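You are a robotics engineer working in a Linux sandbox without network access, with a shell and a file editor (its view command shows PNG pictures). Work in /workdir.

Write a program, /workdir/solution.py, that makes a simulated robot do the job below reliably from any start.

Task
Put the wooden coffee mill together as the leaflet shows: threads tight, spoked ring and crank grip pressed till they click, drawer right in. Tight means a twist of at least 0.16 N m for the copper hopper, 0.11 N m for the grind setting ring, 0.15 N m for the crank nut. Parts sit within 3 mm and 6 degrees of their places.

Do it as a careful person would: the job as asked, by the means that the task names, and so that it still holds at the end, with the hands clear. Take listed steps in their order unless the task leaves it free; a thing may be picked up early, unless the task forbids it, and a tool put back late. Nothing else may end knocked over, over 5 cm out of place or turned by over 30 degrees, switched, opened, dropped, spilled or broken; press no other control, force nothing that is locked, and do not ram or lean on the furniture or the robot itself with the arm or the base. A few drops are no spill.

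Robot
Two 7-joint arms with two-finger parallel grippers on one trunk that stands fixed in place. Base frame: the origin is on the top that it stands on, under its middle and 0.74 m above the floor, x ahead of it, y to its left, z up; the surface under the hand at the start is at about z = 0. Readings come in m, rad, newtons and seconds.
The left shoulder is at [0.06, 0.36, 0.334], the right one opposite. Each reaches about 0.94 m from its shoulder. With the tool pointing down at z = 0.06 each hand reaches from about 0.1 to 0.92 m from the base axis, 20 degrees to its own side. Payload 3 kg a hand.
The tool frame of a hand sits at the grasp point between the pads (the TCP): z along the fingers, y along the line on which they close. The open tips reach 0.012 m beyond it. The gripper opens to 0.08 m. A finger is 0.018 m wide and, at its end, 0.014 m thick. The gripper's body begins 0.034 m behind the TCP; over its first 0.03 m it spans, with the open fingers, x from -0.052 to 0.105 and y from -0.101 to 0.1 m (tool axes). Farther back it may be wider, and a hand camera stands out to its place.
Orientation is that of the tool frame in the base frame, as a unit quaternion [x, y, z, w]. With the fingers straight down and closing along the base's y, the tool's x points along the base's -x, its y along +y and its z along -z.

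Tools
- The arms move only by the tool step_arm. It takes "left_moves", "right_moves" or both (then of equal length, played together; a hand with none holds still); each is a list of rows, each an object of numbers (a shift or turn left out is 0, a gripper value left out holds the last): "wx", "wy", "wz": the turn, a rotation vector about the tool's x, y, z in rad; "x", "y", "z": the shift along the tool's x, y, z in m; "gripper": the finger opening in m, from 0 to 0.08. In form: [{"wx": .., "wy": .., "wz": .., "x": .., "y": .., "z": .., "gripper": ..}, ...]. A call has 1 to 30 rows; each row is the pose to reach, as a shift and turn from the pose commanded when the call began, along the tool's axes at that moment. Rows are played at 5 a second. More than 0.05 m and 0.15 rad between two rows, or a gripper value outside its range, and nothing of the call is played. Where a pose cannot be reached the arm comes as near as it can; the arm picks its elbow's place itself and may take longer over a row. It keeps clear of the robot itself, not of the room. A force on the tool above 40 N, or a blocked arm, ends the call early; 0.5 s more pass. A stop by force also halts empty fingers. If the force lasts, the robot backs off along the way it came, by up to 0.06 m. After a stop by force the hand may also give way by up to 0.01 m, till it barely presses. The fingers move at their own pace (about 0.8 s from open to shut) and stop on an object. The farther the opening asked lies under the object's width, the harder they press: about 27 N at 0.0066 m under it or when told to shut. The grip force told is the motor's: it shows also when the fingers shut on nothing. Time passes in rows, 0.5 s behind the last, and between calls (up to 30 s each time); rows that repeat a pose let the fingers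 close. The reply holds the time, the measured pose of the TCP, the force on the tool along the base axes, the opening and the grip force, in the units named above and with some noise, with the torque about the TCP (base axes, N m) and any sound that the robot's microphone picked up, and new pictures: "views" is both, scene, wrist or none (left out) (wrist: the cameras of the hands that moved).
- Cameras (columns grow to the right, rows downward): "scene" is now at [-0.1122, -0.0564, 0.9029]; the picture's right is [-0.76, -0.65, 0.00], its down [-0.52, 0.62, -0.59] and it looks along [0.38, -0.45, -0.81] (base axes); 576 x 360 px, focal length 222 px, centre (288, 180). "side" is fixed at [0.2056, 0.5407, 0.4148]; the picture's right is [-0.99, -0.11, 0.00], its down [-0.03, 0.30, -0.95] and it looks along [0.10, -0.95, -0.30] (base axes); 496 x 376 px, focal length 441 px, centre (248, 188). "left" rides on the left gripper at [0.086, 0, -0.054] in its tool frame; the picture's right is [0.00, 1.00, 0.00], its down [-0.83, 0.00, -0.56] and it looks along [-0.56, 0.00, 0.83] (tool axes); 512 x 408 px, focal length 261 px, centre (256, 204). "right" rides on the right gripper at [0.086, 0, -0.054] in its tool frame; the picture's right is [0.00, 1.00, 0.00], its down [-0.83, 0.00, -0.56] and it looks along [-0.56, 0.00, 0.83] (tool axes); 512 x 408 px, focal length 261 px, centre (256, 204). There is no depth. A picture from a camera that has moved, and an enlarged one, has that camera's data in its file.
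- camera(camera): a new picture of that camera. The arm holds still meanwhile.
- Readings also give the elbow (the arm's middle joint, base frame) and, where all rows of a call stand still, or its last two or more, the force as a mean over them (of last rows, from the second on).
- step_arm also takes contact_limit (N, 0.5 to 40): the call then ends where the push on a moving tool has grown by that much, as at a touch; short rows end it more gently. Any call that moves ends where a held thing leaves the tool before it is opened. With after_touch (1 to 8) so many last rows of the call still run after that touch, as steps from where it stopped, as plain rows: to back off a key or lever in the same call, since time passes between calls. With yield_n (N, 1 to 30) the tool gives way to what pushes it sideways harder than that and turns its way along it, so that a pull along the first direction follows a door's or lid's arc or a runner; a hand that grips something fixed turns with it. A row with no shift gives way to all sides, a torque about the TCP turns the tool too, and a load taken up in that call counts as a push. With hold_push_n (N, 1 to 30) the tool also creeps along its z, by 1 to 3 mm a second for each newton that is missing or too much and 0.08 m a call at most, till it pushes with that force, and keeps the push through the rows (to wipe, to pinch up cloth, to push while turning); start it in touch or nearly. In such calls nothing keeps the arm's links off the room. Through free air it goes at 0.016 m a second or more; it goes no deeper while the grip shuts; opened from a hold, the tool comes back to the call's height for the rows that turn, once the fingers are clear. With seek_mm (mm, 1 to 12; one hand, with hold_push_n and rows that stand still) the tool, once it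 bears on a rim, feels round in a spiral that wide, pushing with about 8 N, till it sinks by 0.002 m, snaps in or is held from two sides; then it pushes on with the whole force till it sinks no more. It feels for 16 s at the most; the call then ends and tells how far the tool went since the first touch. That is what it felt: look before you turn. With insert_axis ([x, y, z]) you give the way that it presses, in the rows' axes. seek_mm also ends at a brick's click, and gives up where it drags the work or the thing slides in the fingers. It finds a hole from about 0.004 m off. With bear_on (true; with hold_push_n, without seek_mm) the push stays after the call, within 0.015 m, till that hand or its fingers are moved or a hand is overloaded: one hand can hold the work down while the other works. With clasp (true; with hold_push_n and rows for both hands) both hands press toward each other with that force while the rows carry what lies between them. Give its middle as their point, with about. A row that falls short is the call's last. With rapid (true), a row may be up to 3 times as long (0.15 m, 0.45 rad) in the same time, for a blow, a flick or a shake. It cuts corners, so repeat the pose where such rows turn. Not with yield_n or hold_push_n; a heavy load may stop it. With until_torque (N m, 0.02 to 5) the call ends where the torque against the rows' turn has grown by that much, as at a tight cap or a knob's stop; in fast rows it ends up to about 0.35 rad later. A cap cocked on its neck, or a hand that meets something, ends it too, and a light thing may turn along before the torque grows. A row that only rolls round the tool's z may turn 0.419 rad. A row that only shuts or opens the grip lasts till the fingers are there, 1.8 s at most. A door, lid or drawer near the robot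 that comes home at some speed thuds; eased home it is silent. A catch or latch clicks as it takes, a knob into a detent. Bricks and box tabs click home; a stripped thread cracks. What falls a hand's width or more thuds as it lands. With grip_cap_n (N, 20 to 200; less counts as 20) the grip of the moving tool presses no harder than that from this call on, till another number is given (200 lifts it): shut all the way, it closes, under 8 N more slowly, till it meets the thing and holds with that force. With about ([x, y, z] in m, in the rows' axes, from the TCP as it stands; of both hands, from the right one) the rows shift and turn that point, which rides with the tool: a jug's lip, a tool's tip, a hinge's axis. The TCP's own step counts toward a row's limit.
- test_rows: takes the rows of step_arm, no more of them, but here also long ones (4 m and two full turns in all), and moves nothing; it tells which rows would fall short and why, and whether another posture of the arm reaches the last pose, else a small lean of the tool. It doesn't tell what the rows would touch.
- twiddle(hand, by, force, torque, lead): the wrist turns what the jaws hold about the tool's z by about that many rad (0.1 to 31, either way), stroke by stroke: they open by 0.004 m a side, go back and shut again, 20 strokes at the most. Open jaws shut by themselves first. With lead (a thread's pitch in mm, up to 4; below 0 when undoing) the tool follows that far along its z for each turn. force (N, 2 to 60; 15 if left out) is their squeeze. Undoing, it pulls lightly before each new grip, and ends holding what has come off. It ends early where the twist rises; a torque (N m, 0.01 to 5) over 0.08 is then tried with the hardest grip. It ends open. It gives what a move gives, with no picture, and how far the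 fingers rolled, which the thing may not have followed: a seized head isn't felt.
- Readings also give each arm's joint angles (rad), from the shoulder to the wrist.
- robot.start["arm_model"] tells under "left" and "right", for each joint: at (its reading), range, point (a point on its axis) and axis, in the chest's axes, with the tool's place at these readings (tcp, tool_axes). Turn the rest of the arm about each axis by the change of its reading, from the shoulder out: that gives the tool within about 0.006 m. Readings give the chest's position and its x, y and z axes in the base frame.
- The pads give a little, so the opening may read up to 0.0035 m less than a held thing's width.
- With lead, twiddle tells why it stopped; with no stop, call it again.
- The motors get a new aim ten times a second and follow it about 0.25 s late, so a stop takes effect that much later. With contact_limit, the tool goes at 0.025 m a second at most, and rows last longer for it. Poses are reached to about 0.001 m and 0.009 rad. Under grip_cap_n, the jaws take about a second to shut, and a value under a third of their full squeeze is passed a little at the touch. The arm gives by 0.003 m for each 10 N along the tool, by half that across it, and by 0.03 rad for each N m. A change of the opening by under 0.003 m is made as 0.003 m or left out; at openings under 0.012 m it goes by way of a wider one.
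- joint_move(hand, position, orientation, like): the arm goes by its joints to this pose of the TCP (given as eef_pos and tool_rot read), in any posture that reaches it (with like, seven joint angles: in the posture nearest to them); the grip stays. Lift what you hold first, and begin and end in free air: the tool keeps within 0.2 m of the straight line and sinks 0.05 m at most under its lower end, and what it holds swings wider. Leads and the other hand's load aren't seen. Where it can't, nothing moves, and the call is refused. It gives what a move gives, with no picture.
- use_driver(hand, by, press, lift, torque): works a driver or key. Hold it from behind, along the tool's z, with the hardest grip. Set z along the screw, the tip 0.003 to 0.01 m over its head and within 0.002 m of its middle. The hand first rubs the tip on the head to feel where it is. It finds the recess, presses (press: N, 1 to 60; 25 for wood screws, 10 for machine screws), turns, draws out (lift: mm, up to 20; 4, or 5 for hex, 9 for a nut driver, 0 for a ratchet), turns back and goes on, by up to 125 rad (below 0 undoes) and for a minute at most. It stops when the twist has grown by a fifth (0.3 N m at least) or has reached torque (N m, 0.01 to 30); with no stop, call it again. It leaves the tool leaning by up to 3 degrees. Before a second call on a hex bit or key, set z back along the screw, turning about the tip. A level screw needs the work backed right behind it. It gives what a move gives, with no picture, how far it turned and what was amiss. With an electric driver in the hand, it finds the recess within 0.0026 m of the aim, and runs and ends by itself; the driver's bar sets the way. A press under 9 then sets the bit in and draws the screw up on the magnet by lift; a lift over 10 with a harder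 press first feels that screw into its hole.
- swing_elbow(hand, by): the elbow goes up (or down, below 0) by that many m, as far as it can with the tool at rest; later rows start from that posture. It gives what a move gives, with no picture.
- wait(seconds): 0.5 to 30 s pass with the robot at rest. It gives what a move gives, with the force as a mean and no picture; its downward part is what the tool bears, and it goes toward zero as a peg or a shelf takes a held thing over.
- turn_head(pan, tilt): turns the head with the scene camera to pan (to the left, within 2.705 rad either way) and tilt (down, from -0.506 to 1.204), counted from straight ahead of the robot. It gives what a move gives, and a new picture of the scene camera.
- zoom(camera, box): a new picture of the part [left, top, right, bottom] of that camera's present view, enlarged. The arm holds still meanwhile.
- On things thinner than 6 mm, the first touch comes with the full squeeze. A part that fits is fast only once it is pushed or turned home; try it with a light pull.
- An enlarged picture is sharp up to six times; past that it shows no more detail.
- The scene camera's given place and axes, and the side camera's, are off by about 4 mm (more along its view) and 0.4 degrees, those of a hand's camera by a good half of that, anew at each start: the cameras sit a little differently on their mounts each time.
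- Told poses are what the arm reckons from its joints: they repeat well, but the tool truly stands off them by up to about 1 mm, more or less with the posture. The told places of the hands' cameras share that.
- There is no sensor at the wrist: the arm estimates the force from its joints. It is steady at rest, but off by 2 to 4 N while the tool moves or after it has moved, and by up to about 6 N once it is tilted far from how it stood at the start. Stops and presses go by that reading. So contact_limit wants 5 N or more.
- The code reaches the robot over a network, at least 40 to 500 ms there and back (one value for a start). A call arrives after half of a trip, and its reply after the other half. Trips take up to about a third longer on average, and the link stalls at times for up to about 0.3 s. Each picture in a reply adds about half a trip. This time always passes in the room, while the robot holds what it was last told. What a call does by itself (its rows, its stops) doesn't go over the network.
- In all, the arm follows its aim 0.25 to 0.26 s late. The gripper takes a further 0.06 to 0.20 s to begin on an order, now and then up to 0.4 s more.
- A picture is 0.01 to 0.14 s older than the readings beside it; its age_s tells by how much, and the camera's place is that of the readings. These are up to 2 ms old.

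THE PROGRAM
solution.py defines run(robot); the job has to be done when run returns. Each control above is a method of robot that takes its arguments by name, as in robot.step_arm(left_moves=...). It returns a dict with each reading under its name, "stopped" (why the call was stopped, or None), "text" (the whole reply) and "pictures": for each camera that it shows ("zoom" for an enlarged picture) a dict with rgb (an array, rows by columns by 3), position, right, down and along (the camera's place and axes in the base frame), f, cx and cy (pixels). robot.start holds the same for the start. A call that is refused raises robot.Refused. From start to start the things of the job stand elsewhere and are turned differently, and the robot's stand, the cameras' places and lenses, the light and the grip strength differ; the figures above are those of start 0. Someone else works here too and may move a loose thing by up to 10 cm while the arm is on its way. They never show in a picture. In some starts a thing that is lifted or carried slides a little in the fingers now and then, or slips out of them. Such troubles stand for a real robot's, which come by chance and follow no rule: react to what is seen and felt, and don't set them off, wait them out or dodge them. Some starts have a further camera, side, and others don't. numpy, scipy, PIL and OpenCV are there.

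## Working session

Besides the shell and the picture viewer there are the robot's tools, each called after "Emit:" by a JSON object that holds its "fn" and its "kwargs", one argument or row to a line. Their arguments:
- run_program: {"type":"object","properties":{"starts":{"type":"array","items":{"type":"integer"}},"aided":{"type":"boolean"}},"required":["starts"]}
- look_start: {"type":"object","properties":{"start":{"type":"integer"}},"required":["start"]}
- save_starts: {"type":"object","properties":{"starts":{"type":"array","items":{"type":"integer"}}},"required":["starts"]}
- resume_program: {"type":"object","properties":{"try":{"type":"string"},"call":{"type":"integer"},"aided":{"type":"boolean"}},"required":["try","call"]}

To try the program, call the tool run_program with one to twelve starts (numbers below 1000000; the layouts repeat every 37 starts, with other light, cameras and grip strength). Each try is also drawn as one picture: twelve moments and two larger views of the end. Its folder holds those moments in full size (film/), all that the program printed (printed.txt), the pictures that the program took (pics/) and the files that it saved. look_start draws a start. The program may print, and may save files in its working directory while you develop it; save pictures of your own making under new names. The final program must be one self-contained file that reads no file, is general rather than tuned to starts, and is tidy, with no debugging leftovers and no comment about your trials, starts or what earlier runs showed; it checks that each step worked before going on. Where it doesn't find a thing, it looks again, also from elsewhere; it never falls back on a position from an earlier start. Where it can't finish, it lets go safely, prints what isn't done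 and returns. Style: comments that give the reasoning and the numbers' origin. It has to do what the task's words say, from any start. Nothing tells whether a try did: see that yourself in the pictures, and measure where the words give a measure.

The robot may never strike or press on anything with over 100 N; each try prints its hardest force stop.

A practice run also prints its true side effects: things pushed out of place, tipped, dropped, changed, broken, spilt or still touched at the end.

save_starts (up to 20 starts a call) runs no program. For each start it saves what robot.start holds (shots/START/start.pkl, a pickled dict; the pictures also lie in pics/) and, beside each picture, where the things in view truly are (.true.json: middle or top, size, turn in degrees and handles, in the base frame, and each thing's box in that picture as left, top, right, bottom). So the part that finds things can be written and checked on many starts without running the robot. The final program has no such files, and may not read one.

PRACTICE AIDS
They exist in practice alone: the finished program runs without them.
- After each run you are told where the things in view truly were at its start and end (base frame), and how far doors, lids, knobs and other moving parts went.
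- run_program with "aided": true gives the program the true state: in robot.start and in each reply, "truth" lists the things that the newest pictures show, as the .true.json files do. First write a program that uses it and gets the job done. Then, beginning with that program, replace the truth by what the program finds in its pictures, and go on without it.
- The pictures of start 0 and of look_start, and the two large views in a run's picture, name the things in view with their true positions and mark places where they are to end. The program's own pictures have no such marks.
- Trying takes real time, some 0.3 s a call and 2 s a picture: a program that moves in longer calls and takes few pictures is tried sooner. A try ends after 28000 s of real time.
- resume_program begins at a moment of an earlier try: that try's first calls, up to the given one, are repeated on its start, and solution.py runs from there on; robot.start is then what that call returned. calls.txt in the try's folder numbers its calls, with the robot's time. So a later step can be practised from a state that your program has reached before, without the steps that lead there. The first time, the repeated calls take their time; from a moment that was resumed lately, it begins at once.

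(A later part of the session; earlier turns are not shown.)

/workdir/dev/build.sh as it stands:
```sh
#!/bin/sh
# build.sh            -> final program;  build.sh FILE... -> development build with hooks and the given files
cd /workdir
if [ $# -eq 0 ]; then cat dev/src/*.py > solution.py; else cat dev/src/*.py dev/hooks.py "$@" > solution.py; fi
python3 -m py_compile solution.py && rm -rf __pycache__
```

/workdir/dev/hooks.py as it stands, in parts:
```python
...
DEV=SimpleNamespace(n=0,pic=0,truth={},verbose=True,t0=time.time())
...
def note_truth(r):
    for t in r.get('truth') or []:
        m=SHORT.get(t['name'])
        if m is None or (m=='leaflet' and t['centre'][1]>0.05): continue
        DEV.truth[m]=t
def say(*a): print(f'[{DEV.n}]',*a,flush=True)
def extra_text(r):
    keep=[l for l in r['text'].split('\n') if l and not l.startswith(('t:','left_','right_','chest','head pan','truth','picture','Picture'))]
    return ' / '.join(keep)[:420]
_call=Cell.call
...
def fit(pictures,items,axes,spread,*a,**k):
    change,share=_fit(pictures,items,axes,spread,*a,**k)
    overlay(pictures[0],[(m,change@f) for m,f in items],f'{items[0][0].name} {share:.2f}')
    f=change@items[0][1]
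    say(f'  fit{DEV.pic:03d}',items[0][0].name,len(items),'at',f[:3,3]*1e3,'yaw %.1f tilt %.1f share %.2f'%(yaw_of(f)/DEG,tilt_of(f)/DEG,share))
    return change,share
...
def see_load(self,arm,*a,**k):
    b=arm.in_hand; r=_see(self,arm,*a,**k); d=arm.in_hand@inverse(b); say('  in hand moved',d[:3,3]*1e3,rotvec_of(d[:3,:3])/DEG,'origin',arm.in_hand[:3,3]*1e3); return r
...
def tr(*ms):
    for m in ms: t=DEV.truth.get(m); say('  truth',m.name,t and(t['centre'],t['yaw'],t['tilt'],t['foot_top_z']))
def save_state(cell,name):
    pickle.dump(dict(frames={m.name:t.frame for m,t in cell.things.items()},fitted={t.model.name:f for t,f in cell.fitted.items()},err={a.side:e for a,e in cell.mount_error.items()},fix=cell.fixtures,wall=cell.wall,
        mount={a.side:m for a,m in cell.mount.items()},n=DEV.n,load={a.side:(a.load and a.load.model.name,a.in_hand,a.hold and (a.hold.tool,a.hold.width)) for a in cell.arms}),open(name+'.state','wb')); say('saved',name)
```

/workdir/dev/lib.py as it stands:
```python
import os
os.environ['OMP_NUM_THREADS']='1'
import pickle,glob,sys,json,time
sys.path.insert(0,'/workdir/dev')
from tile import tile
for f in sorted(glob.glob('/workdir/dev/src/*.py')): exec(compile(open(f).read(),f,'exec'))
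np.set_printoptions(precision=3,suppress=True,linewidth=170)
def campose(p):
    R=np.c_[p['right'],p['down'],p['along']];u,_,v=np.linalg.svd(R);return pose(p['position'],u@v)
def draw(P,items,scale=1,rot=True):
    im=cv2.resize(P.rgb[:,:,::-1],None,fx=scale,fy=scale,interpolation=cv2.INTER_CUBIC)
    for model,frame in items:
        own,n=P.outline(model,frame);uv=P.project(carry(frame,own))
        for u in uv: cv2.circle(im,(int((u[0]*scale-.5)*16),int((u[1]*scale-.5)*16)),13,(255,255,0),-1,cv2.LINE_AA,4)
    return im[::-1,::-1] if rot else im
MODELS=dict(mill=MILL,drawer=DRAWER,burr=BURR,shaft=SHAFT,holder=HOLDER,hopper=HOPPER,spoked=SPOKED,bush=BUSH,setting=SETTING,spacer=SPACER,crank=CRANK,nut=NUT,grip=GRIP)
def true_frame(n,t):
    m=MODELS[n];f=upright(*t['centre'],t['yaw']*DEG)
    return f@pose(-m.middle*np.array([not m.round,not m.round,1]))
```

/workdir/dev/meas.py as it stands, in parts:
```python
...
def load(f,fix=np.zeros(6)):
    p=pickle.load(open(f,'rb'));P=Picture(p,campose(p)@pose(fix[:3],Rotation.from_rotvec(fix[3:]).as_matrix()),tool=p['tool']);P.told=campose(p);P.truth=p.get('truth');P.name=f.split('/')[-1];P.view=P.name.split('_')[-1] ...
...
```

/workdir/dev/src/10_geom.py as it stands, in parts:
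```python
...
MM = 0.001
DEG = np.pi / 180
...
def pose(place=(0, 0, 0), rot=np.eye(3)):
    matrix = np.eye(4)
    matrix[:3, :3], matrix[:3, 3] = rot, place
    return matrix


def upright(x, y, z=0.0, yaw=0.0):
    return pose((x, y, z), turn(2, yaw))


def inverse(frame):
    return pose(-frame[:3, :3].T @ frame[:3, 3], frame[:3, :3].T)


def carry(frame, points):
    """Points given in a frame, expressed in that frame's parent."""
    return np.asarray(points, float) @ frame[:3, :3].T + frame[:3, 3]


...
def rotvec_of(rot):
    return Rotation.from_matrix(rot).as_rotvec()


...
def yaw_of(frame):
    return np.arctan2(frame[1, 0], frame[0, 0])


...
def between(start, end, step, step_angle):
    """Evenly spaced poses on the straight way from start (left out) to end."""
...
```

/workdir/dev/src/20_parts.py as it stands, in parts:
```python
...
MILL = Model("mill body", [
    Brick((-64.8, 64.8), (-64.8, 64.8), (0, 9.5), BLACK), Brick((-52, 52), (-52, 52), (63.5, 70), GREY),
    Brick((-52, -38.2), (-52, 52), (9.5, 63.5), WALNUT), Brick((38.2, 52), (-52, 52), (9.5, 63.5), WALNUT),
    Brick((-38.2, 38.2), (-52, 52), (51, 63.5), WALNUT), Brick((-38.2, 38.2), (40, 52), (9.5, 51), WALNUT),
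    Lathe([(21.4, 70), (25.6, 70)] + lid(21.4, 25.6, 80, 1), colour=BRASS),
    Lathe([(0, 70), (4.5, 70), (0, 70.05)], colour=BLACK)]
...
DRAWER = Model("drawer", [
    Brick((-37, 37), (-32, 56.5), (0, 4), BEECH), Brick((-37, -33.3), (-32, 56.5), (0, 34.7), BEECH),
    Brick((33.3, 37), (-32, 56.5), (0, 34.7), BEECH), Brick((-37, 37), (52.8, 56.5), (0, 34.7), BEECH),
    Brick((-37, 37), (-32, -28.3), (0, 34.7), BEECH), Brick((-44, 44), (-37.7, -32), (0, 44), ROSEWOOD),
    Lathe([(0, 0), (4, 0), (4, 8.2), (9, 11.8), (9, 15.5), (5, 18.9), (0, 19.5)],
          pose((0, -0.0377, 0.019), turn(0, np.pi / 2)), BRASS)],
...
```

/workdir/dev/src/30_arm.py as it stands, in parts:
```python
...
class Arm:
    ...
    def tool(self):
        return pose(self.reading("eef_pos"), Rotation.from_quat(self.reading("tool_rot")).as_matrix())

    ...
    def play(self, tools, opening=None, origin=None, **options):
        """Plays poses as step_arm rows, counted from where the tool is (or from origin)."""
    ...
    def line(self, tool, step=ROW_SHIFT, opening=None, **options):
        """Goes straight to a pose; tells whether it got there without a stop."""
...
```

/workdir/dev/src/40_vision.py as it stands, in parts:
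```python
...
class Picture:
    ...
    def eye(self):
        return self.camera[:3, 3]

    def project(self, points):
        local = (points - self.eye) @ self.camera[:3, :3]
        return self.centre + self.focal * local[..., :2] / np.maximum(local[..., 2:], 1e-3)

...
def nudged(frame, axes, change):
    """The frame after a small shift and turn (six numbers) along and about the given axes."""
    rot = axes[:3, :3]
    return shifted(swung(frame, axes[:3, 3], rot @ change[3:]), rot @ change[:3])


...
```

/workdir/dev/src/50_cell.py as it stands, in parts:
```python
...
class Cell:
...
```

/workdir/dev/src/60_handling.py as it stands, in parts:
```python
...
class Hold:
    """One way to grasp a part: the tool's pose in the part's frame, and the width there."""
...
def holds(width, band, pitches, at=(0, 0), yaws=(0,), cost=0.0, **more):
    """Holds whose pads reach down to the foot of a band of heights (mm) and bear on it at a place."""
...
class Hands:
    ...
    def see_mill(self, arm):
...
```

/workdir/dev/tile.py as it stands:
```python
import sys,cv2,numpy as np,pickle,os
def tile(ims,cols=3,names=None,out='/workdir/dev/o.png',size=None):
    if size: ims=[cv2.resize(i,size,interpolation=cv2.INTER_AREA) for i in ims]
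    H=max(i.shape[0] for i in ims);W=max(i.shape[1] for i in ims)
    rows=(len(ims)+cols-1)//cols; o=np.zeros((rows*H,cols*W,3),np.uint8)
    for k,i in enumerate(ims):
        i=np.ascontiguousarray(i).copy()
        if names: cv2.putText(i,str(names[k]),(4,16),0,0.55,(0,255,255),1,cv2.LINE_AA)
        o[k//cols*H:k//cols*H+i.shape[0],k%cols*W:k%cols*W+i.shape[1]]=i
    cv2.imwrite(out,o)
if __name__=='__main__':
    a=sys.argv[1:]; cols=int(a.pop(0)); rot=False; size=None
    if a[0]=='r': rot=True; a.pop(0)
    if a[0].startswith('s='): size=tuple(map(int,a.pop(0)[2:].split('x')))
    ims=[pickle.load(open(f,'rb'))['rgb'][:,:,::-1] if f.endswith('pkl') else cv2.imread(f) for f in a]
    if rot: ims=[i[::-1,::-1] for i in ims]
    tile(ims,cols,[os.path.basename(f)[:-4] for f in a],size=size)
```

Emit:
{"fn": "run_program", "kwargs": {
  "starts": [2],
  "aided": true
}}

```text
start 2: the program ran to its end; ended at 114 s after 56 calls; force stops 1, the hardest at 40 N; side effects: none; picture: runs/009_start2/film.png
truly, at the start (base frame, m): wooden coffee mill middle [0.427, -0.321, 0.04], turned -94.0 degrees; grounds drawer middle [0.208, -0.535, 0.022], turned 137.0 degrees; ring burr middle [0.209, -0.368, 0.01], turned 57.0 degrees; burr shaft middle [0.394, -0.45, 0.066], turned -99.0 degrees; bronze bush middle [0.483, -0.431, 0.012], turned 82.0 degrees; crank spacer middle [0.362, -0.218, 0.004], turned 109.0 degrees; mill crank middle [0.202, -0.235, 0.012], turned 139.0 degrees; copper hopper middle [0.451, -0.189, 0.028], turned -101.0 degrees; spoked bearing ring middle [0.43, -0.06, 0.01], turned 58.0 degrees; grind setting ring middle [0.287, -0.208, 0.01], turned -37.0 degrees; crank nut middle [0.34, -0.065, 0.009], turned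 -110.0 degrees; crank grip middle [0.248, -0.11, 0.014], turned 8.0 degrees; leaflet middle [0.622, -0.29, 0.133], turned -89.0 degrees; mesh filter middle [0.44, 0.05, 0.032], turned -90.0 degrees; shaft holder middle [0.389, -0.485, 0.014], turned -99.0 degrees; teal dripper middle [0.31, 0.039, 0.033], turned -90.0 degrees
truly, at the end (base frame, m): wooden coffee mill middle [0.426, -0.321, 0.04], turned -95.0 degrees; grounds drawer middle [0.341, -0.314, 0.03], turned -94.0 degrees; ring burr middle [0.209, -0.368, 0.01], turned 57.0 degrees; burr shaft middle [0.394, -0.45, 0.066], turned -99.0 degrees; bronze bush middle [0.483, -0.431, 0.012], turned 82.0 degrees; crank spacer middle [0.362, -0.218, 0.004], turned 109.0 degrees; mill crank middle [0.202, -0.235, 0.012], turned 139.0 degrees; copper hopper middle [0.451, -0.189, 0.028], turned -101.0 degrees; spoked bearing ring middle [0.43, -0.06, 0.01], turned 58.0 degrees; grind setting ring middle [0.287, -0.208, 0.01], turned -37.0 degrees; crank nut middle [0.34, -0.065, 0.009], turned -110.0 degrees; crank grip middle [0.248, -0.11, 0.014], turned 8.0 degrees; shaft holder middle [0.389, -0.485, 0.014], turned -99.0 degrees; leaflet middle [0.622, -0.29, 0.133], turned -89.0 degrees; teal dripper middle [0.31, 0.039, 0.033], turned -90.0 degrees; mesh filter middle [0.44, 0.05, 0.032], turned -90.0 degrees
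0.6, 1.6] T [0.08, 0.04, -0.03] w 0.0 | right joints allow a turn about the tool's z of: [0.873, -3.491] / stops so far: 1, the hardest at 40 N / stopped in row 1 (right hand): the force on the tool changed by as much as was asked; the commanded pose now lies on the row's line, as far along as the tool got
[44] short 0.058638501372581184
[45] step_arm r {} [ 286.8 -310.5   90.9] F [0.7, 0.6, -1.7] T [-0.13, -0.05, -0.12] w 0.0 | right joints allow a turn about the tool's z of: [1.047, -1.745] / stops so far: 1, the hardest at 40 N
[46]   fit011 drawer 1 at [ 418.79 -303.44    8.58] yaw -93.3 tilt 0.0 share 0.70
[46]   truth drawer ([0.341, -0.314, 0.03], -94.0, 7, [0.001, 0.058])
[46]   truth mill body ([0.426, -0.321, 0.04], -95.0, 0, [0.0, 0.08])
[46] saved drawer
[46] plan ring burr ('left', 'cost 4.3 pitch -20') 3.0s
[47] step_arm l {} [420.  400.1 399.9] F [-0.5, 0.7, 1.9] T [-0.21, 0.21, 0.02] w 56.0 | left joints allow a turn about the tool's z of: [4.538, -3.142] / stops so far: 1, the hardest at 40 N
[48] joint_move r {} [ 491.2 -506.5  274.4] F [-0.2, -0.5, -1.1] T [0.13, 0.07, -0.2] w 0.0 | stops so far: 1, the hardest at 40 N
[49] joint_move r {} [ 419.9 -549.9  400.1] F [1.1, 0.8, -2.2] T [-0.18, -0.01, -0.12] w 0.0 | stops so far: 1, the hardest at 40 N
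[50] joint_move l {} [526.3   6.3 266.9] F [-0.5, 1.5, 0.8] T [-0.14, 0.12, -0.1] w 56.0 | stops so far: 1, the hardest at 40 N
[50] REFUSED joint_move it found no way there; nothing moved
[51] joint_move l {} [ 401.2 -216.3  170.9] F [-0.2, 2.0, 1.6] T [-0.21, 0.12, 0.09] w 56.0 | stops so far: 1, the hardest at 40 N
[51] REFUSED joint_move it found no way there; nothing moved
[52] joint_move l {} [ 308.2 -301.7  132.9] F [1.4, 1.5, 0.2] T [-0.21, 0.18, 0.02] w 56.0 | stops so far: 1, the hardest at 40 N
[52] REFUSED joint_move it found no way there; nothing moved
Traceback (most recent call last):
  File "solution.py", line 1293, in run
    p=h.plan(th,opts,work); h.take(th,p); a=p.arm; G=inverse(a.in_hand); way=h.bring(a,work); spin=inverse(c.mill.frame@seat)@way[-1]@inverse(G)
                            ~~~~~~^^^^^^
  File "solution.py", line 1143, in take
    self.go(arm, plan.posture, plan.way[0])
    ~~~~~~~^^^^^^^^^^^^^^^^^^^^^^^^^^^^^^^^
  File "solution.py", line 1108, in go
    arm.travel(posture)
    ~~~~~~~~~~^^^^^^^^^
  File "solution.py", line 673, in travel
    raise Trouble(f"the {self.side} arm was stopped on its way")
<run_path>.Trouble: the left arm was stopped on its way
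```

```bash
cd /workdir; sed -i "s/keep=\[l for l in r\['text'\].split('\\\\n') if l and not l.startswith(('t:',/keep=[l for l in r['text'].split('\\\\n') if l and not l.startswith(('stops so far','left joints allow','right joints allow','t:',/" dev/hooks.py; grep -n "keep=" dev/hooks.py; sed -E 's/(left|right) joints allow[^]]*\]( \/ )?//; s/stops so far[^\/]*//' runs/009_start2/printed.txt | grep -v '| *$' | head -42 | cut -c1-330; python3 dev/tile.py 4 s=400x319 runs/009_start2/fit0{01,04,07,08,09,10,11}*.jpg
```

```text
18:    keep=[l for l in r['text'].split('\n') if l and not l.startswith(('stops so far','left joints allow','right joints allow','t:','left_','right_','chest','head pan','truth','picture','Picture'))]
[3]   fit001 mill body 1 at [ 427.33 -319.36   -0.36] yaw -93.6 tilt 0.0 share 0.91
[5]   fit002 mill body 1 at [ 426.03 -321.63   -0.58] yaw -93.4 tilt 0.0 share 0.88
[7]   fit003 mill body 1 at [ 424.26 -319.45   -0.73] yaw -93.3 tilt 0.0 share 0.96
[7] calibrated right [ 1.09 -0.16 -0.47] [-2.79  2.71  1.55] mill [ 425.85 -320.02    0.  ] -93.45123916893289
[11]   fit004 mill body 1 at [ 429.21 -322.16   -1.02] yaw -93.6 tilt 0.0 share 0.91
[13]   fit005 mill body 1 at [ 427.27 -320.1    -0.8 ] yaw -93.6 tilt 0.0 share 0.90
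[15]   fit006 mill body 1 at [ 426.03 -322.89   -0.94] yaw -93.7 tilt 0.0 share 0.90
[15] calibrated left [-0.08  0.99 -0.01] [-4.96 -1.94 -1.66] mill [ 427.54 -321.82   -0.06] -93.60766380319613
[15]   truth mill body ([0.427, -0.321, 0.04], -94.0, 0, [0.0, 0.08])
[15] saved cal
[15] plan drawer ('right', 'cost 6.3 pitch 15') 0.3s
[22]   fit007 drawer 1 at [ 206.61 -534.18    0.41] yaw 136.9 tilt 0.0 share 0.80
[28] REFUSED joint_move it found no way there; nothing moved
[33]   fit008 drawer 1 at [ 307.09 -313.15   22.13] yaw -93.6 tilt 0.5 share 0.85
[33]   in hand moved [0.17 0.31 0.19] [-0.45 -0.27 -0.19] origin [13.    0.51 31.09]
[34]   fit009 mill body 1 at [ 425.94 -319.66   -0.82] yaw -93.5 tilt 0.0 share 0.92
[34]   truth drawer ([0.308, -0.314, 0.044], -94.0, 0, [0.022, 0.066])
[36] step_arm r {'contact_limit': 7.0} [ 297.9 -311.5   38.5] F [0.3, -1.4, -2.5] T [0.07, -0.03, -0.11] w 73.9 | stopped in row 3 (right hand): the force on the tool changed by as much as was asked; the commanded pose now lies on the row's line, as far along as the tool got
[36] short 0.047527034538441836
[37] step_arm r {'contact_limit': 7.0} [ 323.5 -313.3   36.7] F [0.5, -0.1, -2.1] T [-0.06, -0.08, -0.09] w 73.9 | stopped in row 4 (right hand): the force on the tool changed by as much as was asked; the commanded pose now lies on the row's line, as far along as the tool got
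[37] short 0.021916303260855082
[40]   fit010 drawer 1 at [ 342.68 -313.5     7.96] yaw -93.3 tilt 0.2 share 0.73
[40]   truth drawer ([0.342, -0.314, 0.03], -93.0, 7, [0.001, 0.058])
[40]   truth mill body ([0.429, -0.321, 0.04], -94.0, 0, [0.0, 0.08])
[43] step_arm r {} [ 285.5 -311.2   43.3] F [0.2, -0.5, 4.4] T [0.09, -0.09, 0.0] w 0.6 | / stopped in row 2 (right hand): the force on the tool passed its limit at 40 N (the readings are from after the stop); the commanded pose is now the measured one
[44] step_arm r {'contact_limit': 7.0} [ 284.8 -311.2   44.2] F [-0.4, -0.6, 1.6] T [0.08, 0.04, -0.03] w 0.0 | / stopped in row 1 (right hand): the force on the tool changed by as much as was asked; the commanded pose now lies on the row's line, as far along as the tool got
[44] short 0.058638501372581184
[46]   fit011 drawer 1 at [ 418.79 -303.44    8.58] yaw -93.3 tilt 0.0 share 0.70
[46]   truth drawer ([0.341, -0.314, 0.03], -94.0, 7, [0.001, 0.058])
[46]   truth mill body ([0.426, -0.321, 0.04], -95.0, 0, [0.0, 0.08])
[46] saved drawer
[46] plan ring burr ('left', 'cost 4.3 pitch -20') 3.0s
[50] REFUSED joint_move it found no way there; nothing moved
[51] REFUSED joint_move it found no way there; nothing moved
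[52] REFUSED joint_move it found no way there; nothing moved
Traceback (most recent call last):
  File "solution.py", line 1293, in run
    p=h.plan(th,opts,work); h.take(th,p); a=p.arm; G=inverse(a.in_hand); way=h.bring(a,work); spin=inverse(c.mill.frame@seat)@way[-1]@inverse(G)
                            ~~~~~~^^^^^^
  File "solution.py", line 1143, in take
    self.go(arm, plan.posture, plan.way[0])
    ~~~~~~~^^^^^^^^^^^^^^^^^^^^^^^^^^^^^^^^
```

View /workdir/dev/o.png

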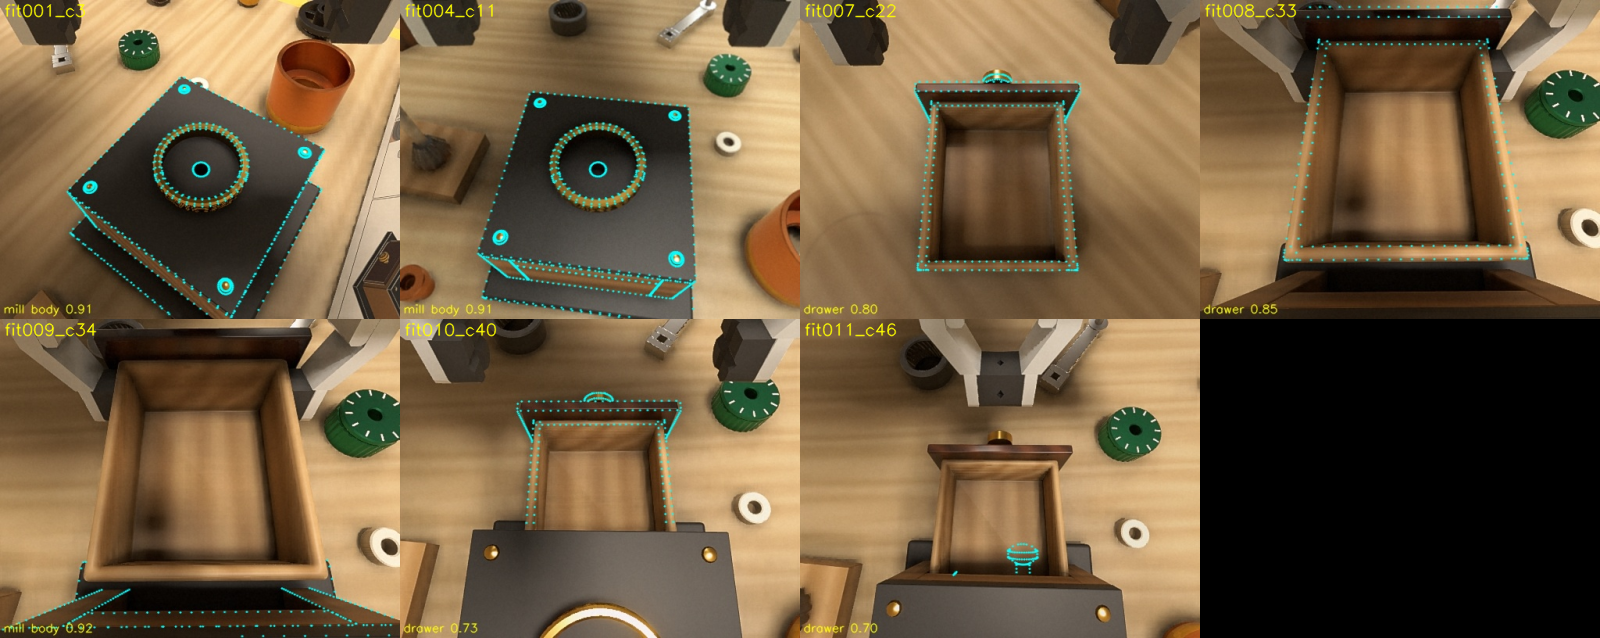

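```bash
cd /workdir; cat >> dev/hooks.py <<'EOF'
class Resumed:
    def __init__(s,robot,start): s.r=robot; s.start=dict(start,**{k:v for k,v in robot.start.items() if k not in('pictures','arm_model')})
    def __getattr__(s,n): return getattr(s.r,n)
def restore(robot):
    import base64,zlib
    st,start=pickle.loads(zlib.decompress(base64.b64decode(STATE)))
    for p in start['pictures'].values(): p['rgb']=np.zeros(p['rgb'],np.uint8)
    c=Cell(Resumed(robot,start)); by={m.name:t for m,t in c.things.items()}
    for n,f in st['frames'].items(): by[n].frame=f
    c.fitted={by[n]:f for n,f in st['fitted'].items()}; c.fixtures=st['fix']; c.wall=st['wall']; DEV.n=st['n']
    for k,v in st.get('more',{}).items(): setattr(c,k,v)
    for a in c.arms:
        c.mount[a]=st['mount'][a.side]
        if a.side in st['err']: c.mount_error[a]=st['err'][a.side]
        n,a.in_hand,h=st['load'][a.side]
        if n: a.load=by[n]; a.hold=Hold(*h)
    note_truth(robot.start)
    return c
def show(a,tag=''):
    r=a.cell.reply;s=a.side;say(tag,a.tool[:3,3]*1e3,'yaw %.1f'%(yaw_of(a.tool)/DEG),'F',r[s+'_wrist_force'],'T',r[s+'_wrist_torque'],'w %.1f'%(a.width*1e3))
EOF
cat > dev/mkstate.py <<'EOF'
# mkstate.py RUN NAME -> dev/state.py
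import sys,glob,pickle,zlib,base64
d=glob.glob(f'/workdir/runs/{sys.argv[1]}*')[0]; st=pickle.load(open(f'{d}/{sys.argv[2]}.state','rb'))
s=int(d.split('start')[1].split('_')[0]); start=st.pop('start',None)
if start is None:
    start=pickle.load(open(f'/workdir/shots/{s}/start.pkl','rb'))
    for p in start['pictures'].values(): p['rgb']=p['rgb'].shape
open('/workdir/dev/state.py','w').write('STATE=%r\n'%base64.b64encode(zlib.compress(pickle.dumps((st,start)))))
print(d,'call',st['n'])
EOF
python3 - <<'EOF'
s=open('/workdir/dev/hooks.py').read()
s=s.replace("mount={a.side:m for a,m in cell.mount.items()},","mount={a.side:m for a,m in cell.mount.items()},start=dict(cell.robot.start,truth=None,pictures={k:dict(p,rgb=p['rgb'].shape) for k,p in cell.robot.start['pictures'].items()}),")
s=s.replace("    return ' / '.join(keep)[:420]","    return ' / '.join(keep).replace('the force on the tool changed by as much as was asked; the commanded pose now lies on the row\\'s line, as far along as the tool got','touch')[:420]")
open('/workdir/dev/hooks.py','w').write(s)
EOF
python3 dev/mkstate.py 009 cal
cat > dev/x5.py <<'EOF'
def run(robot):
    c=restore(robot); h=Hands(c); T=c.things; a=c.right; DEV.verbose=False
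    try:
        th=T[DRAWER]; a.load=th; a.hold=holds(74,(12,34),(15,),at=(0,-20),yaws=(-90,))[0]; a.in_hand=inverse(a.hold.tool)
        h.see_load(a); h.see_mill(a); m=c.mill.frame; G=inverse(a.in_hand)
        a.line(m@pose((0,-.120,.0125))@G); show(a,'start')
        for y in np.arange(-.116,-.058,.004):
            a.line(m@pose((0,y,.0125))@G); show(a,'y %.0f'%(y*1e3))
        for z in np.arange(.0115,.007,-.001):
            a.line(m@pose((0,-.06,z))@G); show(a,'z %.1f'%(z*1e3))
        h.see_mill(a); tr(MILL,DRAWER)
        a.line(m@pose((0,-.06,.012))@G)
        for k in range(3):
          for step in(.01,.004):
            for y in(-.1,-.06):
                r=a.play(between(a.tool,m@pose((0,y,.012))@G,step,.1),contact_limit=5.); show(a,'limit5 %s %s'%(step,r['stopped']))
    except Exception: traceback.print_exc(file=__import__('sys').stdout)
EOF
dev/build.sh dev/state.py dev/x5.py
```

```text
/workdir/runs/009_start2 call 15
```

Emit:
{"fn": "resume_program", "kwargs": {
  "try": "009_start2",
  "call": 32,
  "aided": true
}}

```text
start 2: the program ran to its end; ended at 119 s after 37 calls; force stops 0; side effects: mill drawer is still touched; picture: runs/010_start2/film.png
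truly, at the start (base frame, m): wooden coffee mill middle [0.427, -0.321, 0.04], turned -94.0 degrees; grounds drawer middle [0.208, -0.535, 0.022], turned 137.0 degrees; ring burr middle [0.209, -0.368, 0.01], turned 57.0 degrees; burr shaft middle [0.394, -0.45, 0.066], turned -99.0 degrees; bronze bush middle [0.483, -0.431, 0.012], turned 82.0 degrees; crank spacer middle [0.362, -0.218, 0.004], turned 109.0 degrees; mill crank middle [0.202, -0.235, 0.012], turned 139.0 degrees; copper hopper middle [0.451, -0.189, 0.028], turned -101.0 degrees; spoked bearing ring middle [0.43, -0.06, 0.01], turned 58.0 degrees; grind setting ring middle [0.287, -0.208, 0.01], turned -37.0 degrees; crank nut middle [0.34, -0.065, 0.009], turned -110.0 degrees; crank grip middle [0.248, -0.11, 0.014], turned 8.0 degrees; leaflet middle [0.622, -0.29, 0.133], turned -89.0 degrees; mesh filter middle [0.44, 0.05, 0.032], turned -90.0 degrees; shaft holder middle [0.389, -0.485, 0.014], turned -99.0 degrees; teal dripper middle [0.31, 0.039, 0.033], turned -90.0 degrees
truly, at the end (base frame, m): wooden coffee mill middle [0.431, -0.321, 0.04], turned -95.0 degrees; grounds drawer middle [0.366, -0.316, 0.033], turned -94.0 degrees; ring burr middle [0.209, -0.368, 0.01], turned 57.0 degrees; burr shaft middle [0.394, -0.45, 0.066], turned -99.0 degrees; bronze bush middle [0.483, -0.431, 0.012], turned 82.0 degrees; crank spacer middle [0.362, -0.218, 0.004], turned 109.0 degrees; mill crank middle [0.202, -0.235, 0.012], turned 139.0 degrees; copper hopper middle [0.451, -0.189, 0.028], turned -101.0 degrees; spoked bearing ring middle [0.43, -0.06, 0.01], turned 58.0 degrees; grind setting ring middle [0.287, -0.208, 0.01], turned -37.0 degrees; crank nut middle [0.34,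 -0.065, 0.009], turned -110.0 degrees; crank grip middle [0.248, -0.11, 0.014], turned 8.0 degrees; shaft holder middle [0.389, -0.485, 0.014], turned -99.0 degrees; leaflet middle [0.622, -0.29, 0.133], turned -89.0 degrees; teal dripper middle [0.31, 0.039, 0.033], turned -90.0 degrees; walnut post middle [0.475, 0.29, 0.074], turned -90.0 degrees
line, as far along as the tool got [ 342.1 -313.9   34.2] yaw -3.8 F [-0.9, 0.7, 0.5] T [-0.15, -0.1, -0.02] w 73.9
[42] limit5 0.01 None [ 345.3 -314.8   35.2] yaw -3.4 F [-1.1, -0.2, -2.9] T [-0.26, -0.05, -0.09] w 73.9
[43] step_arm r {'contact_limit': 5.0} [ 339.3 -314.3   35.3] F [-0.1, 0.1, -5.1] T [-0.1, 0.01, -0.12] w 73.9 | stopped in row 4 (right hand): touch
[43] limit5 0.004 stopped in row 4 (right hand): the force on the tool changed by as much as was asked; the commanded pose now lies on the row's line, as far along as the tool got [ 339.3 -314.3   35.3] yaw -3.8 F [-0.1, 0.1, -5.1] T [-0.1, 0.01, -0.12] w 73.9
[44] limit5 0.004 None [ 343.6 -315.    37. ] yaw -3.5 F [-3.1, 0.5, -7.9] T [-0.29, 0.0, -0.06] w 73.9
[45] step_arm r {'contact_limit': 5.0} [ 336.1 -314.5   37.4] F [-1.2, -2.1, -4.3] T [-0.15, -0.14, 0.0] w 73.9 | stopped in row 2 (right hand): touch
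[45] limit5 0.01 stopped in row 2 (right hand): the force on the tool changed by as much as was asked; the commanded pose now lies on the row's line, as far along as the tool got [ 336.1 -314.5   37.4] yaw -3.7 F [-1.2, -2.1, -4.3] T [-0.15, -0.14, 0.0] w 73.9
[46] limit5 0.01 None [ 345.4 -314.1   37.5] yaw -4.2 F [-0.7, -2.6, -3.4] T [-0.01, -0.07, -0.08] w 73.9
[47] step_arm r {'contact_limit': 5.0} [ 341.  -314.    38.4] F [0.9, 0.4, -2.6] T [-0.01, -0.05, -0.02] w 73.9 | stopped in row 3 (right hand): touch
[47] limit5 0.004 stopped in row 3 (right hand): the force on the tool changed by as much as was asked; the commanded pose now lies on the row's line, as far along as the tool got [ 341.  -314.    38.4] yaw -4.0 F [0.9, 0.4, -2.6] T [-0.01, -0.05, -0.02] w 73.9
[48] limit5 0.004 None [ 345.4 -315.    37.7] yaw -3.6 F [0.4, -1.1, -1.6] T [0.05, 0.01, 0.05] w 73.9
[49] limit5 0.01 None [ 305.8 -312.2   37.6] yaw -3.6 F [2.0, -0.7, -1.6] T [0.25, 0.22, 0.02] w 73.9
[50] limit5 0.01 None [ 344.7 -314.7   37.4] yaw -3.8 F [-1.8, -1.2, -1.9] T [-0.13, -0.23, -0.07] w 73.9
[51] step_arm r {'contact_limit': 5.0} [ 311.5 -312.8   38. ] F [0.7, -0.2, -3.3] T [-0.12, -0.12, -0.12] w 73.9 | stopped in row 10 (right hand): touch
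[51] limit5 0.004 stopped in row 10 (right hand): the force on the tool changed by as much as was asked; the commanded pose now lies on the row's line, as far along as the tool got [ 311.5 -312.8   38. ] yaw -3.9 F [0.7, -0.2, -3.3] T [-0.12, -0.12, -0.12] w 73.9
[52] limit5 0.004 None [ 345.2 -314.2   36.6] yaw -3.9 F [0.2, -3.0, -1.8] T [0.04, -0.04, 0.01] w 73.9
```

```bash
cd /workdir; cat $(ls -d runs/* | tail -1)/printed.txt | cut -c1-200 | head -44
```

```text
[16]   fit001 drawer 1 at [ 307.24 -312.98   23.15] yaw -93.7 tilt 0.5 share 0.81
[16]   in hand moved [0.47 0.24 0.44] [-0.41 -0.31 -0.38] origin [13.2   0.38 30.8 ]
[17]   fit002 mill body 1 at [ 426.06 -319.66   -0.79] yaw -93.4 tilt 0.0 share 0.93
[18] start [ 285.7 -312.    37.7] yaw -3.7 F [0.4, -0.9, -1.6] T [0.05, -0.07, 0.04] w 73.9
[19] y -116 [ 289.3 -310.9   37.3] yaw -3.5 F [0.4, -1.2, -2.0] T [-0.06, -0.11, 0.05] w 73.9
[20] y -112 [ 293.3 -311.8   37.9] yaw -4.3 F [-0.3, -1.4, -1.9] T [0.0, -0.09, -0.02] w 73.9
[21] y -108 [ 297.2 -311.6   37.9] yaw -3.6 F [0.0, -0.5, -2.4] T [-0.15, 0.01, -0.03] w 73.9
[22] y -104 [ 298.8 -311.8   38.4] yaw -3.2 F [-6.6, 0.0, -1.4] T [-0.13, -0.18, 0.09] w 73.9
[23] y -100 [ 308.5 -312.5   38.1] yaw -4.4 F [-1.3, -0.4, -1.4] T [-0.11, -0.27, 0.1] w 73.9
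[24] y -96 [ 309.2 -312.4   37.5] yaw -3.9 F [-1.0, -1.3, -1.7] T [-0.06, -0.18, 0.03] w 73.9
[25] y -92 [ 313.1 -313.2   37.6] yaw -3.6 F [-0.2, -0.5, -2.4] T [-0.11, -0.06, -0.09] w 73.9
[26] y -88 [ 317.4 -312.3   38.3] yaw -4.0 F [-0.2, 0.2, -2.5] T [-0.15, -0.17, -0.05] w 73.9
[27] y -84 [ 321.6 -313.4   38.4] yaw -3.9 F [-0.6, -0.1, -2.2] T [-0.02, -0.16, -0.03] w 73.9
[28] y -80 [ 325.5 -313.4   37.4] yaw -3.6 F [-0.7, -3.4, -1.3] T [-0.03, -0.2, -0.04] w 73.9
[29] y -76 [ 329.8 -314.1   38.1] yaw -3.5 F [0.0, -1.4, -1.7] T [-0.15, -0.05, -0.03] w 73.9
[30] y -72 [ 332.7 -313.7   37.8] yaw -3.9 F [-0.6, -3.4, -0.9] T [-0.16, -0.03, -0.17] w 73.9
[31] y -68 [ 337.5 -314.    38.5] yaw -4.1 F [-0.9, -2.1, -2.0] T [-0.09, -0.24, -0.08] w 73.9
[32] y -64 [ 341.4 -314.7   38. ] yaw -3.8 F [-1.3, -3.4, -1.3] T [-0.17, -0.23, -0.16] w 73.9
[33] y -60 [ 345.3 -315.    37.3] yaw -3.8 F [-1.7, -3.8, 1.0] T [-0.26, -0.27, -0.26] w 73.9
[34] z 11.5 [ 345.3 -314.9   36.9] yaw -3.9 F [-1.1, -5.1, 0.1] T [-0.23, -0.19, -0.35] w 73.9
[35] z 10.5 [ 345.3 -314.9   36.9] yaw -3.9 F [-1.0, -5.1, 0.6] T [-0.28, -0.17, -0.36] w 73.9
[36] z 9.5 [ 345.1 -314.5   36.6] yaw -3.8 F [-2.2, -4.7, 7.8] T [-0.41, -0.3, -0.35] w 73.9
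[37] z 8.5 [ 344.6 -314.3   34.9] yaw -3.6 F [-4.0, -6.9, 12.0] T [-0.54, -0.31, -0.23] w 73.9
[38] z 7.5 [ 344.6 -314.    34.4] yaw -3.7 F [-5.2, -3.4, 13.8] T [-0.62, -0.32, -0.21] w 73.9
[39]   fit003 mill body 1 at [ 430.86 -320.03   -0.14] yaw -95.6 tilt 0.0 share 0.89
[39]   truth mill body ([0.431, -0.321, 0.04], -95.0, 0, [0.0, 0.08])
[39]   truth drawer ([0.365, -0.316, 0.032], -94.0, 5, [0.005, 0.058])
[41] step_arm r {'contact_limit': 5.0} [ 342.1 -313.9   34.2] F [-0.9, 0.7, 0.5] T [-0.15, -0.1, -0.02] w 73.9 | stopped in row 2 (right hand): touch
[41] limit5 0.01 stopped in row 2 (right hand): the force on the tool changed by as much as was asked; the commanded pose now lies on the row's line, as far along as the tool got [ 342.1 -313.9   34.2
[42] limit5 0.01 None [ 345.3 -314.8   35.2] yaw -3.4 F [-1.1, -0.2, -2.9] T [-0.26, -0.05, -0.09] w 73.9
[43] step_arm r {'contact_limit': 5.0} [ 339.3 -314.3   35.3] F [-0.1, 0.1, -5.1] T [-0.1, 0.01, -0.12] w 73.9 | stopped in row 4 (right hand): touch
[43] limit5 0.004 stopped in row 4 (right hand): the force on the tool changed by as much as was asked; the commanded pose now lies on the row's line, as far along as the tool got [ 339.3 -314.3   35.
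[44] limit5 0.004 None [ 343.6 -315.    37. ] yaw -3.5 F [-3.1, 0.5, -7.9] T [-0.29, 0.0, -0.06] w 73.9
[45] step_arm r {'contact_limit': 5.0} [ 336.1 -314.5   37.4] F [-1.2, -2.1, -4.3] T [-0.15, -0.14, 0.0] w 73.9 | stopped in row 2 (right hand): touch
[45] limit5 0.01 stopped in row 2 (right hand): the force on the tool changed by as much as was asked; the commanded pose now lies on the row's line, as far along as the tool got [ 336.1 -314.5   37.4
[46] limit5 0.01 None [ 345.4 -314.1   37.5] yaw -4.2 F [-0.7, -2.6, -3.4] T [-0.01, -0.07, -0.08] w 73.9
[47] step_arm r {'contact_limit': 5.0} [ 341.  -314.    38.4] F [0.9, 0.4, -2.6] T [-0.01, -0.05, -0.02] w 73.9 | stopped in row 3 (right hand): touch
[47] limit5 0.004 stopped in row 3 (right hand): the force on the tool changed by as much as was asked; the commanded pose now lies on the row's line, as far along as the tool got [ 341.  -314.    38.
[48] limit5 0.004 None [ 345.4 -315.    37.7] yaw -3.6 F [0.4, -1.1, -1.6] T [0.05, 0.01, 0.05] w 73.9
[49] limit5 0.01 None [ 305.8 -312.2   37.6] yaw -3.6 F [2.0, -0.7, -1.6] T [0.25, 0.22, 0.02] w 73.9
[50] limit5 0.01 None [ 344.7 -314.7   37.4] yaw -3.8 F [-1.8, -1.2, -1.9] T [-0.13, -0.23, -0.07] w 73.9
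[51] step_arm r {'contact_limit': 5.0} [ 311.5 -312.8   38. ] F [0.7, -0.2, -3.3] T [-0.12, -0.12, -0.12] w 73.9 | stopped in row 10 (right hand): touch
[51] limit5 0.004 stopped in row 10 (right hand): the force on the tool changed by as much as was asked; the commanded pose now lies on the row's line, as far along as the tool got [ 311.5 -312.8   38
[52] limit5 0.004 None [ 345.2 -314.2   36.6] yaw -3.9 F [0.2, -3.0, -1.8] T [0.04, -0.04, 0.01] w 73.9
```

```bash
cd /workdir; cat > dev/t.py <<'EOF'
exec(open('dev/lib.py').read())
fix=np.array([2.2,-1,.2,-5,-1.2,-4.2])*1e-3
ims=[]
for k in (8,7):
    p=pickle.load(open(f'runs/008_start19/mill_{k}.pkl','rb'));P=Picture(p,campose(p)@nudged(np.eye(4),np.eye(4),fix));f=upright(.3997,-.1269,0,-89.7*DEG)
    ch,q=fit([P],[(MILL,f)],pose(f[:3,3]),[.003,.003,.001,0,0,.05]);f=ch@f
    im=cv2.resize((255*(P.rgb[:,:,::-1]/255.)**.6).astype(np.uint8),None,fx=2,fy=2,interpolation=cv2.INTER_CUBIC)
    for x in(-52,-38.2,38.2,52):
        for z,col in((8,(255,0,0)),(10,(0,255,0)),(12,(0,0,255)),(14,(0,255,255)),(50,(255,0,0)),(52,(0,255,0))):
            u=P.project(carry(f,np.array([x,-52,z])*MM))*2;cv2.circle(im,(int(u[0]),int(u[1])),2,col,-1)
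    ims.append(im[::-1,::-1][400:])
tile(ims,1)
EOF
python3 dev/t.py
cat > dev/x5.py <<'EOF'
def run(robot):
    c=restore(robot); a=c.right; DEV.verbose=False
    r=robot.step_arm(right_moves=[dict(z=-.03),dict(z=-.06)]); c.reply=r
    def seq(tag,rows,n):
        o=[]
        for k in range(n):
            for R in rows:
                c.reply=robot.step_arm(right_moves=R); o.append(np.r_[a.tool[:3,3]*1e3,rotvec_of(a.tool[:3,:3]@base.T)/DEG])
        o=np.array(o).reshape(n,len(rows),6)
        for j in range(len(rows)): print(tag,j,'mean',o[:,j].mean(0),'sd',o[:,j].std(0)); 
        print(o[:5,0])
    base=a.tool[:3,:3]
    seq('still',[[dict(z=0.)]],6)
    seq('updown',[[dict(z=-.01)],[dict(z=.01)]],8)
    seq('side',[[dict(y=-.01)],[dict(y=.01)]],8)
    seq('updown+hold',[[dict(z=-.01)]*4,[dict(z=.01)]*4],8)
    seq('tiny',[[dict(y=.0003)]],10)
EOF
dev/build.sh dev/state.py dev/x5.py
```

```text
(no output)
```

View /workdir/dev/o.png

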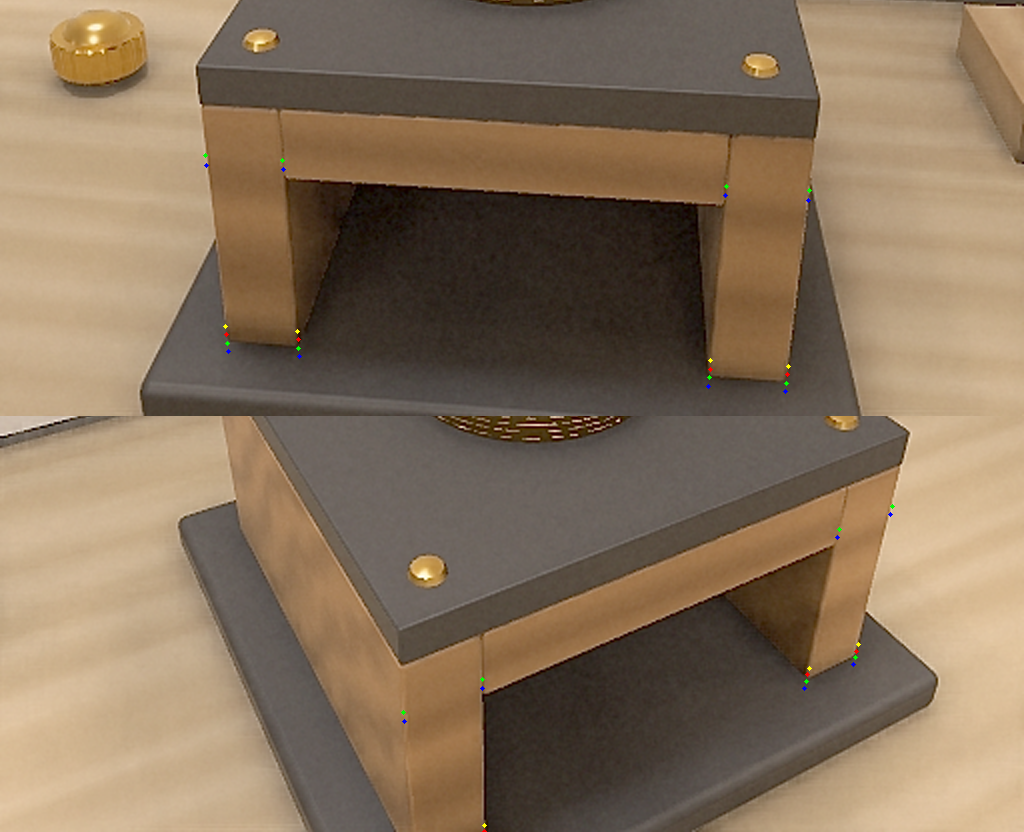

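Emit:
{"fn": "resume_program", "kwargs": {
  "try": "009_start2",
  "call": 32
}}

```text
start 2: the program ran to its end; ended at 145 s after 65 calls; force stops 0; side effects: mill drawer is still touched; picture: runs/011_start2/film.png
truly, at the start (base frame, m): wooden coffee mill middle [0.427, -0.321, 0.04], turned -94.0 degrees; grounds drawer middle [0.208, -0.535, 0.022], turned 137.0 degrees; ring burr middle [0.209, -0.368, 0.01], turned 57.0 degrees; burr shaft middle [0.394, -0.45, 0.066], turned -99.0 degrees; bronze bush middle [0.483, -0.431, 0.012], turned 82.0 degrees; crank spacer middle [0.362, -0.218, 0.004], turned 109.0 degrees; mill crank middle [0.202, -0.235, 0.012], turned 139.0 degrees; copper hopper middle [0.451, -0.189, 0.028], turned -101.0 degrees; spoked bearing ring middle [0.43, -0.06, 0.01], turned 58.0 degrees; grind setting ring middle [0.287, -0.208, 0.01], turned -37.0 degrees; crank nut middle [0.34, -0.065, 0.009], turned -110.0 degrees; crank grip middle [0.248, -0.11, 0.014], turned 8.0 degrees; leaflet middle [0.622, -0.29, 0.133], turned -89.0 degrees; mesh filter middle [0.44, 0.05, 0.032], turned -90.0 degrees; shaft holder middle [0.389, -0.485, 0.014], turned -99.0 degrees; teal dripper middle [0.31, 0.039, 0.033], turned -90.0 degrees
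truly, at the end (base frame, m): wooden coffee mill middle [0.427, -0.321, 0.04], turned -94.0 degrees; grounds drawer middle [0.292, -0.316, 0.102], turned -94.0 degrees; ring burr middle [0.209, -0.368, 0.01], turned 57.0 degrees; burr shaft middle [0.394, -0.45, 0.066], turned -99.0 degrees; bronze bush middle [0.483, -0.431, 0.012], turned 82.0 degrees; crank spacer middle [0.362, -0.218, 0.004], turned 109.0 degrees; mill crank middle [0.202, -0.235, 0.012], turned 139.0 degrees; copper hopper middle [0.451, -0.189, 0.028], turned -101.0 degrees; spoked bearing ring middle [0.43, -0.06, 0.01], turned 58.0 degrees; grind setting ring middle [0.287, -0.208, 0.01], turned -37.0 degrees; crank nut middle [0.34, -0.065, 0.009], turned -110.0 degrees; crank grip middle [0.248, -0.11, 0.014], turned 8.0 degrees; shaft holder middle [0.389, -0.485, 0.014], turned -99.0 degrees; leaflet middle [0.622, -0.29, 0.133], turned -89.0 degrees; walnut post middle [0.475, 0.29, 0.074], turned -90.0 degrees; glass beaker middle [0.4, 0.38, 0.046], turned -90.0 degrees
still 0 mean [ 272.2 -312.2  106.7    0.     0.     0. ] sd [0. 0. 0. 0. 0. 0.]
[[ 272.2 -312.2  106.7    0.     0.     0. ]
 [ 272.2 -312.2  106.7    0.     0.     0. ]
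 [ 272.2 -312.2  106.7    0.     0.     0. ]
 [ 272.2 -312.2  106.7    0.     0.     0. ]
 [ 272.2 -312.2  106.7    0.     0.     0. ]]
updown 0 mean [ 269.18 -311.8   116.24    0.      0.      0.  ] sd [0.25 0.29 0.33 0.   0.   0.  ]
updown 1 mean [ 271.75 -312.03  106.82    0.      0.      0.  ] sd [0.28 0.31 0.23 0.   0.   0.  ]
[[ 269.4 -311.6  116.6    0.     0.     0. ]
 [ 269.3 -312.2  116.2    0.     0.     0. ]
 [ 268.9 -311.8  116.8    0.     0.     0. ]
 [ 268.9 -311.5  115.9    0.     0.     0. ]
 [ 269.5 -311.4  116.1    0.     0.     0. ]]
side 0 mean [ 272.   -302.1   106.49    0.      0.      0.  ] sd [0.22 0.16 0.36 0.   0.   0.  ]
side 1 mean [ 271.73 -311.96  106.6     0.      0.      0.  ] sd [0.29 0.21 0.33 0.   0.   0.  ]
[[ 272.4 -302.3  106.1    0.     0.     0. ]
 [ 271.6 -302.3  106.9    0.     0.     0. ]
 [ 272.  -302.1  106.4    0.     0.     0. ]
 [ 272.1 -301.8  106.3    0.     0.     0. ]
 [ 271.9 -302.1  106.6    0.     0.     0. ]]
updown+hold 0 mean [ 269.3  -311.88  116.3     0.      0.      0.  ] sd [0.32 0.22 0.21 0.   0.   0.  ]
updown+hold 1 mean [ 271.93 -311.97  106.7     0.      0.      0.  ] sd [0.26 0.3  0.14 0.   0.   0.  ]
[[ 268.9 -312.   116.2    0.     0.     0. ]
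 [ 269.  -312.   116.3    0.     0.     0. ]
 [ 269.  -311.8  116.1    0.     0.     0. ]
 [ 269.7 -311.7  116.2    0.     0.     0. ]
 [ 269.5 -311.8  116.1    0.     0.     0. ]]
tiny 0 mean [ 271.91 -313.45  106.61    0.      0.      0.  ] sd [0.1  0.74 0.03 0.   0.   0.  ]
[[ 272.1 -312.4  106.6    0.     0.     0. ]
 [ 272.  -312.4  106.6    0.     0.     0. ]
 [ 272.  -312.4  106.6    0.     0.     0. ]
 [ 271.9 -313.7  106.6    0.     0.     0. ]
 [ 271.9 -313.7  106.6    0.     0.     0. ]]
```

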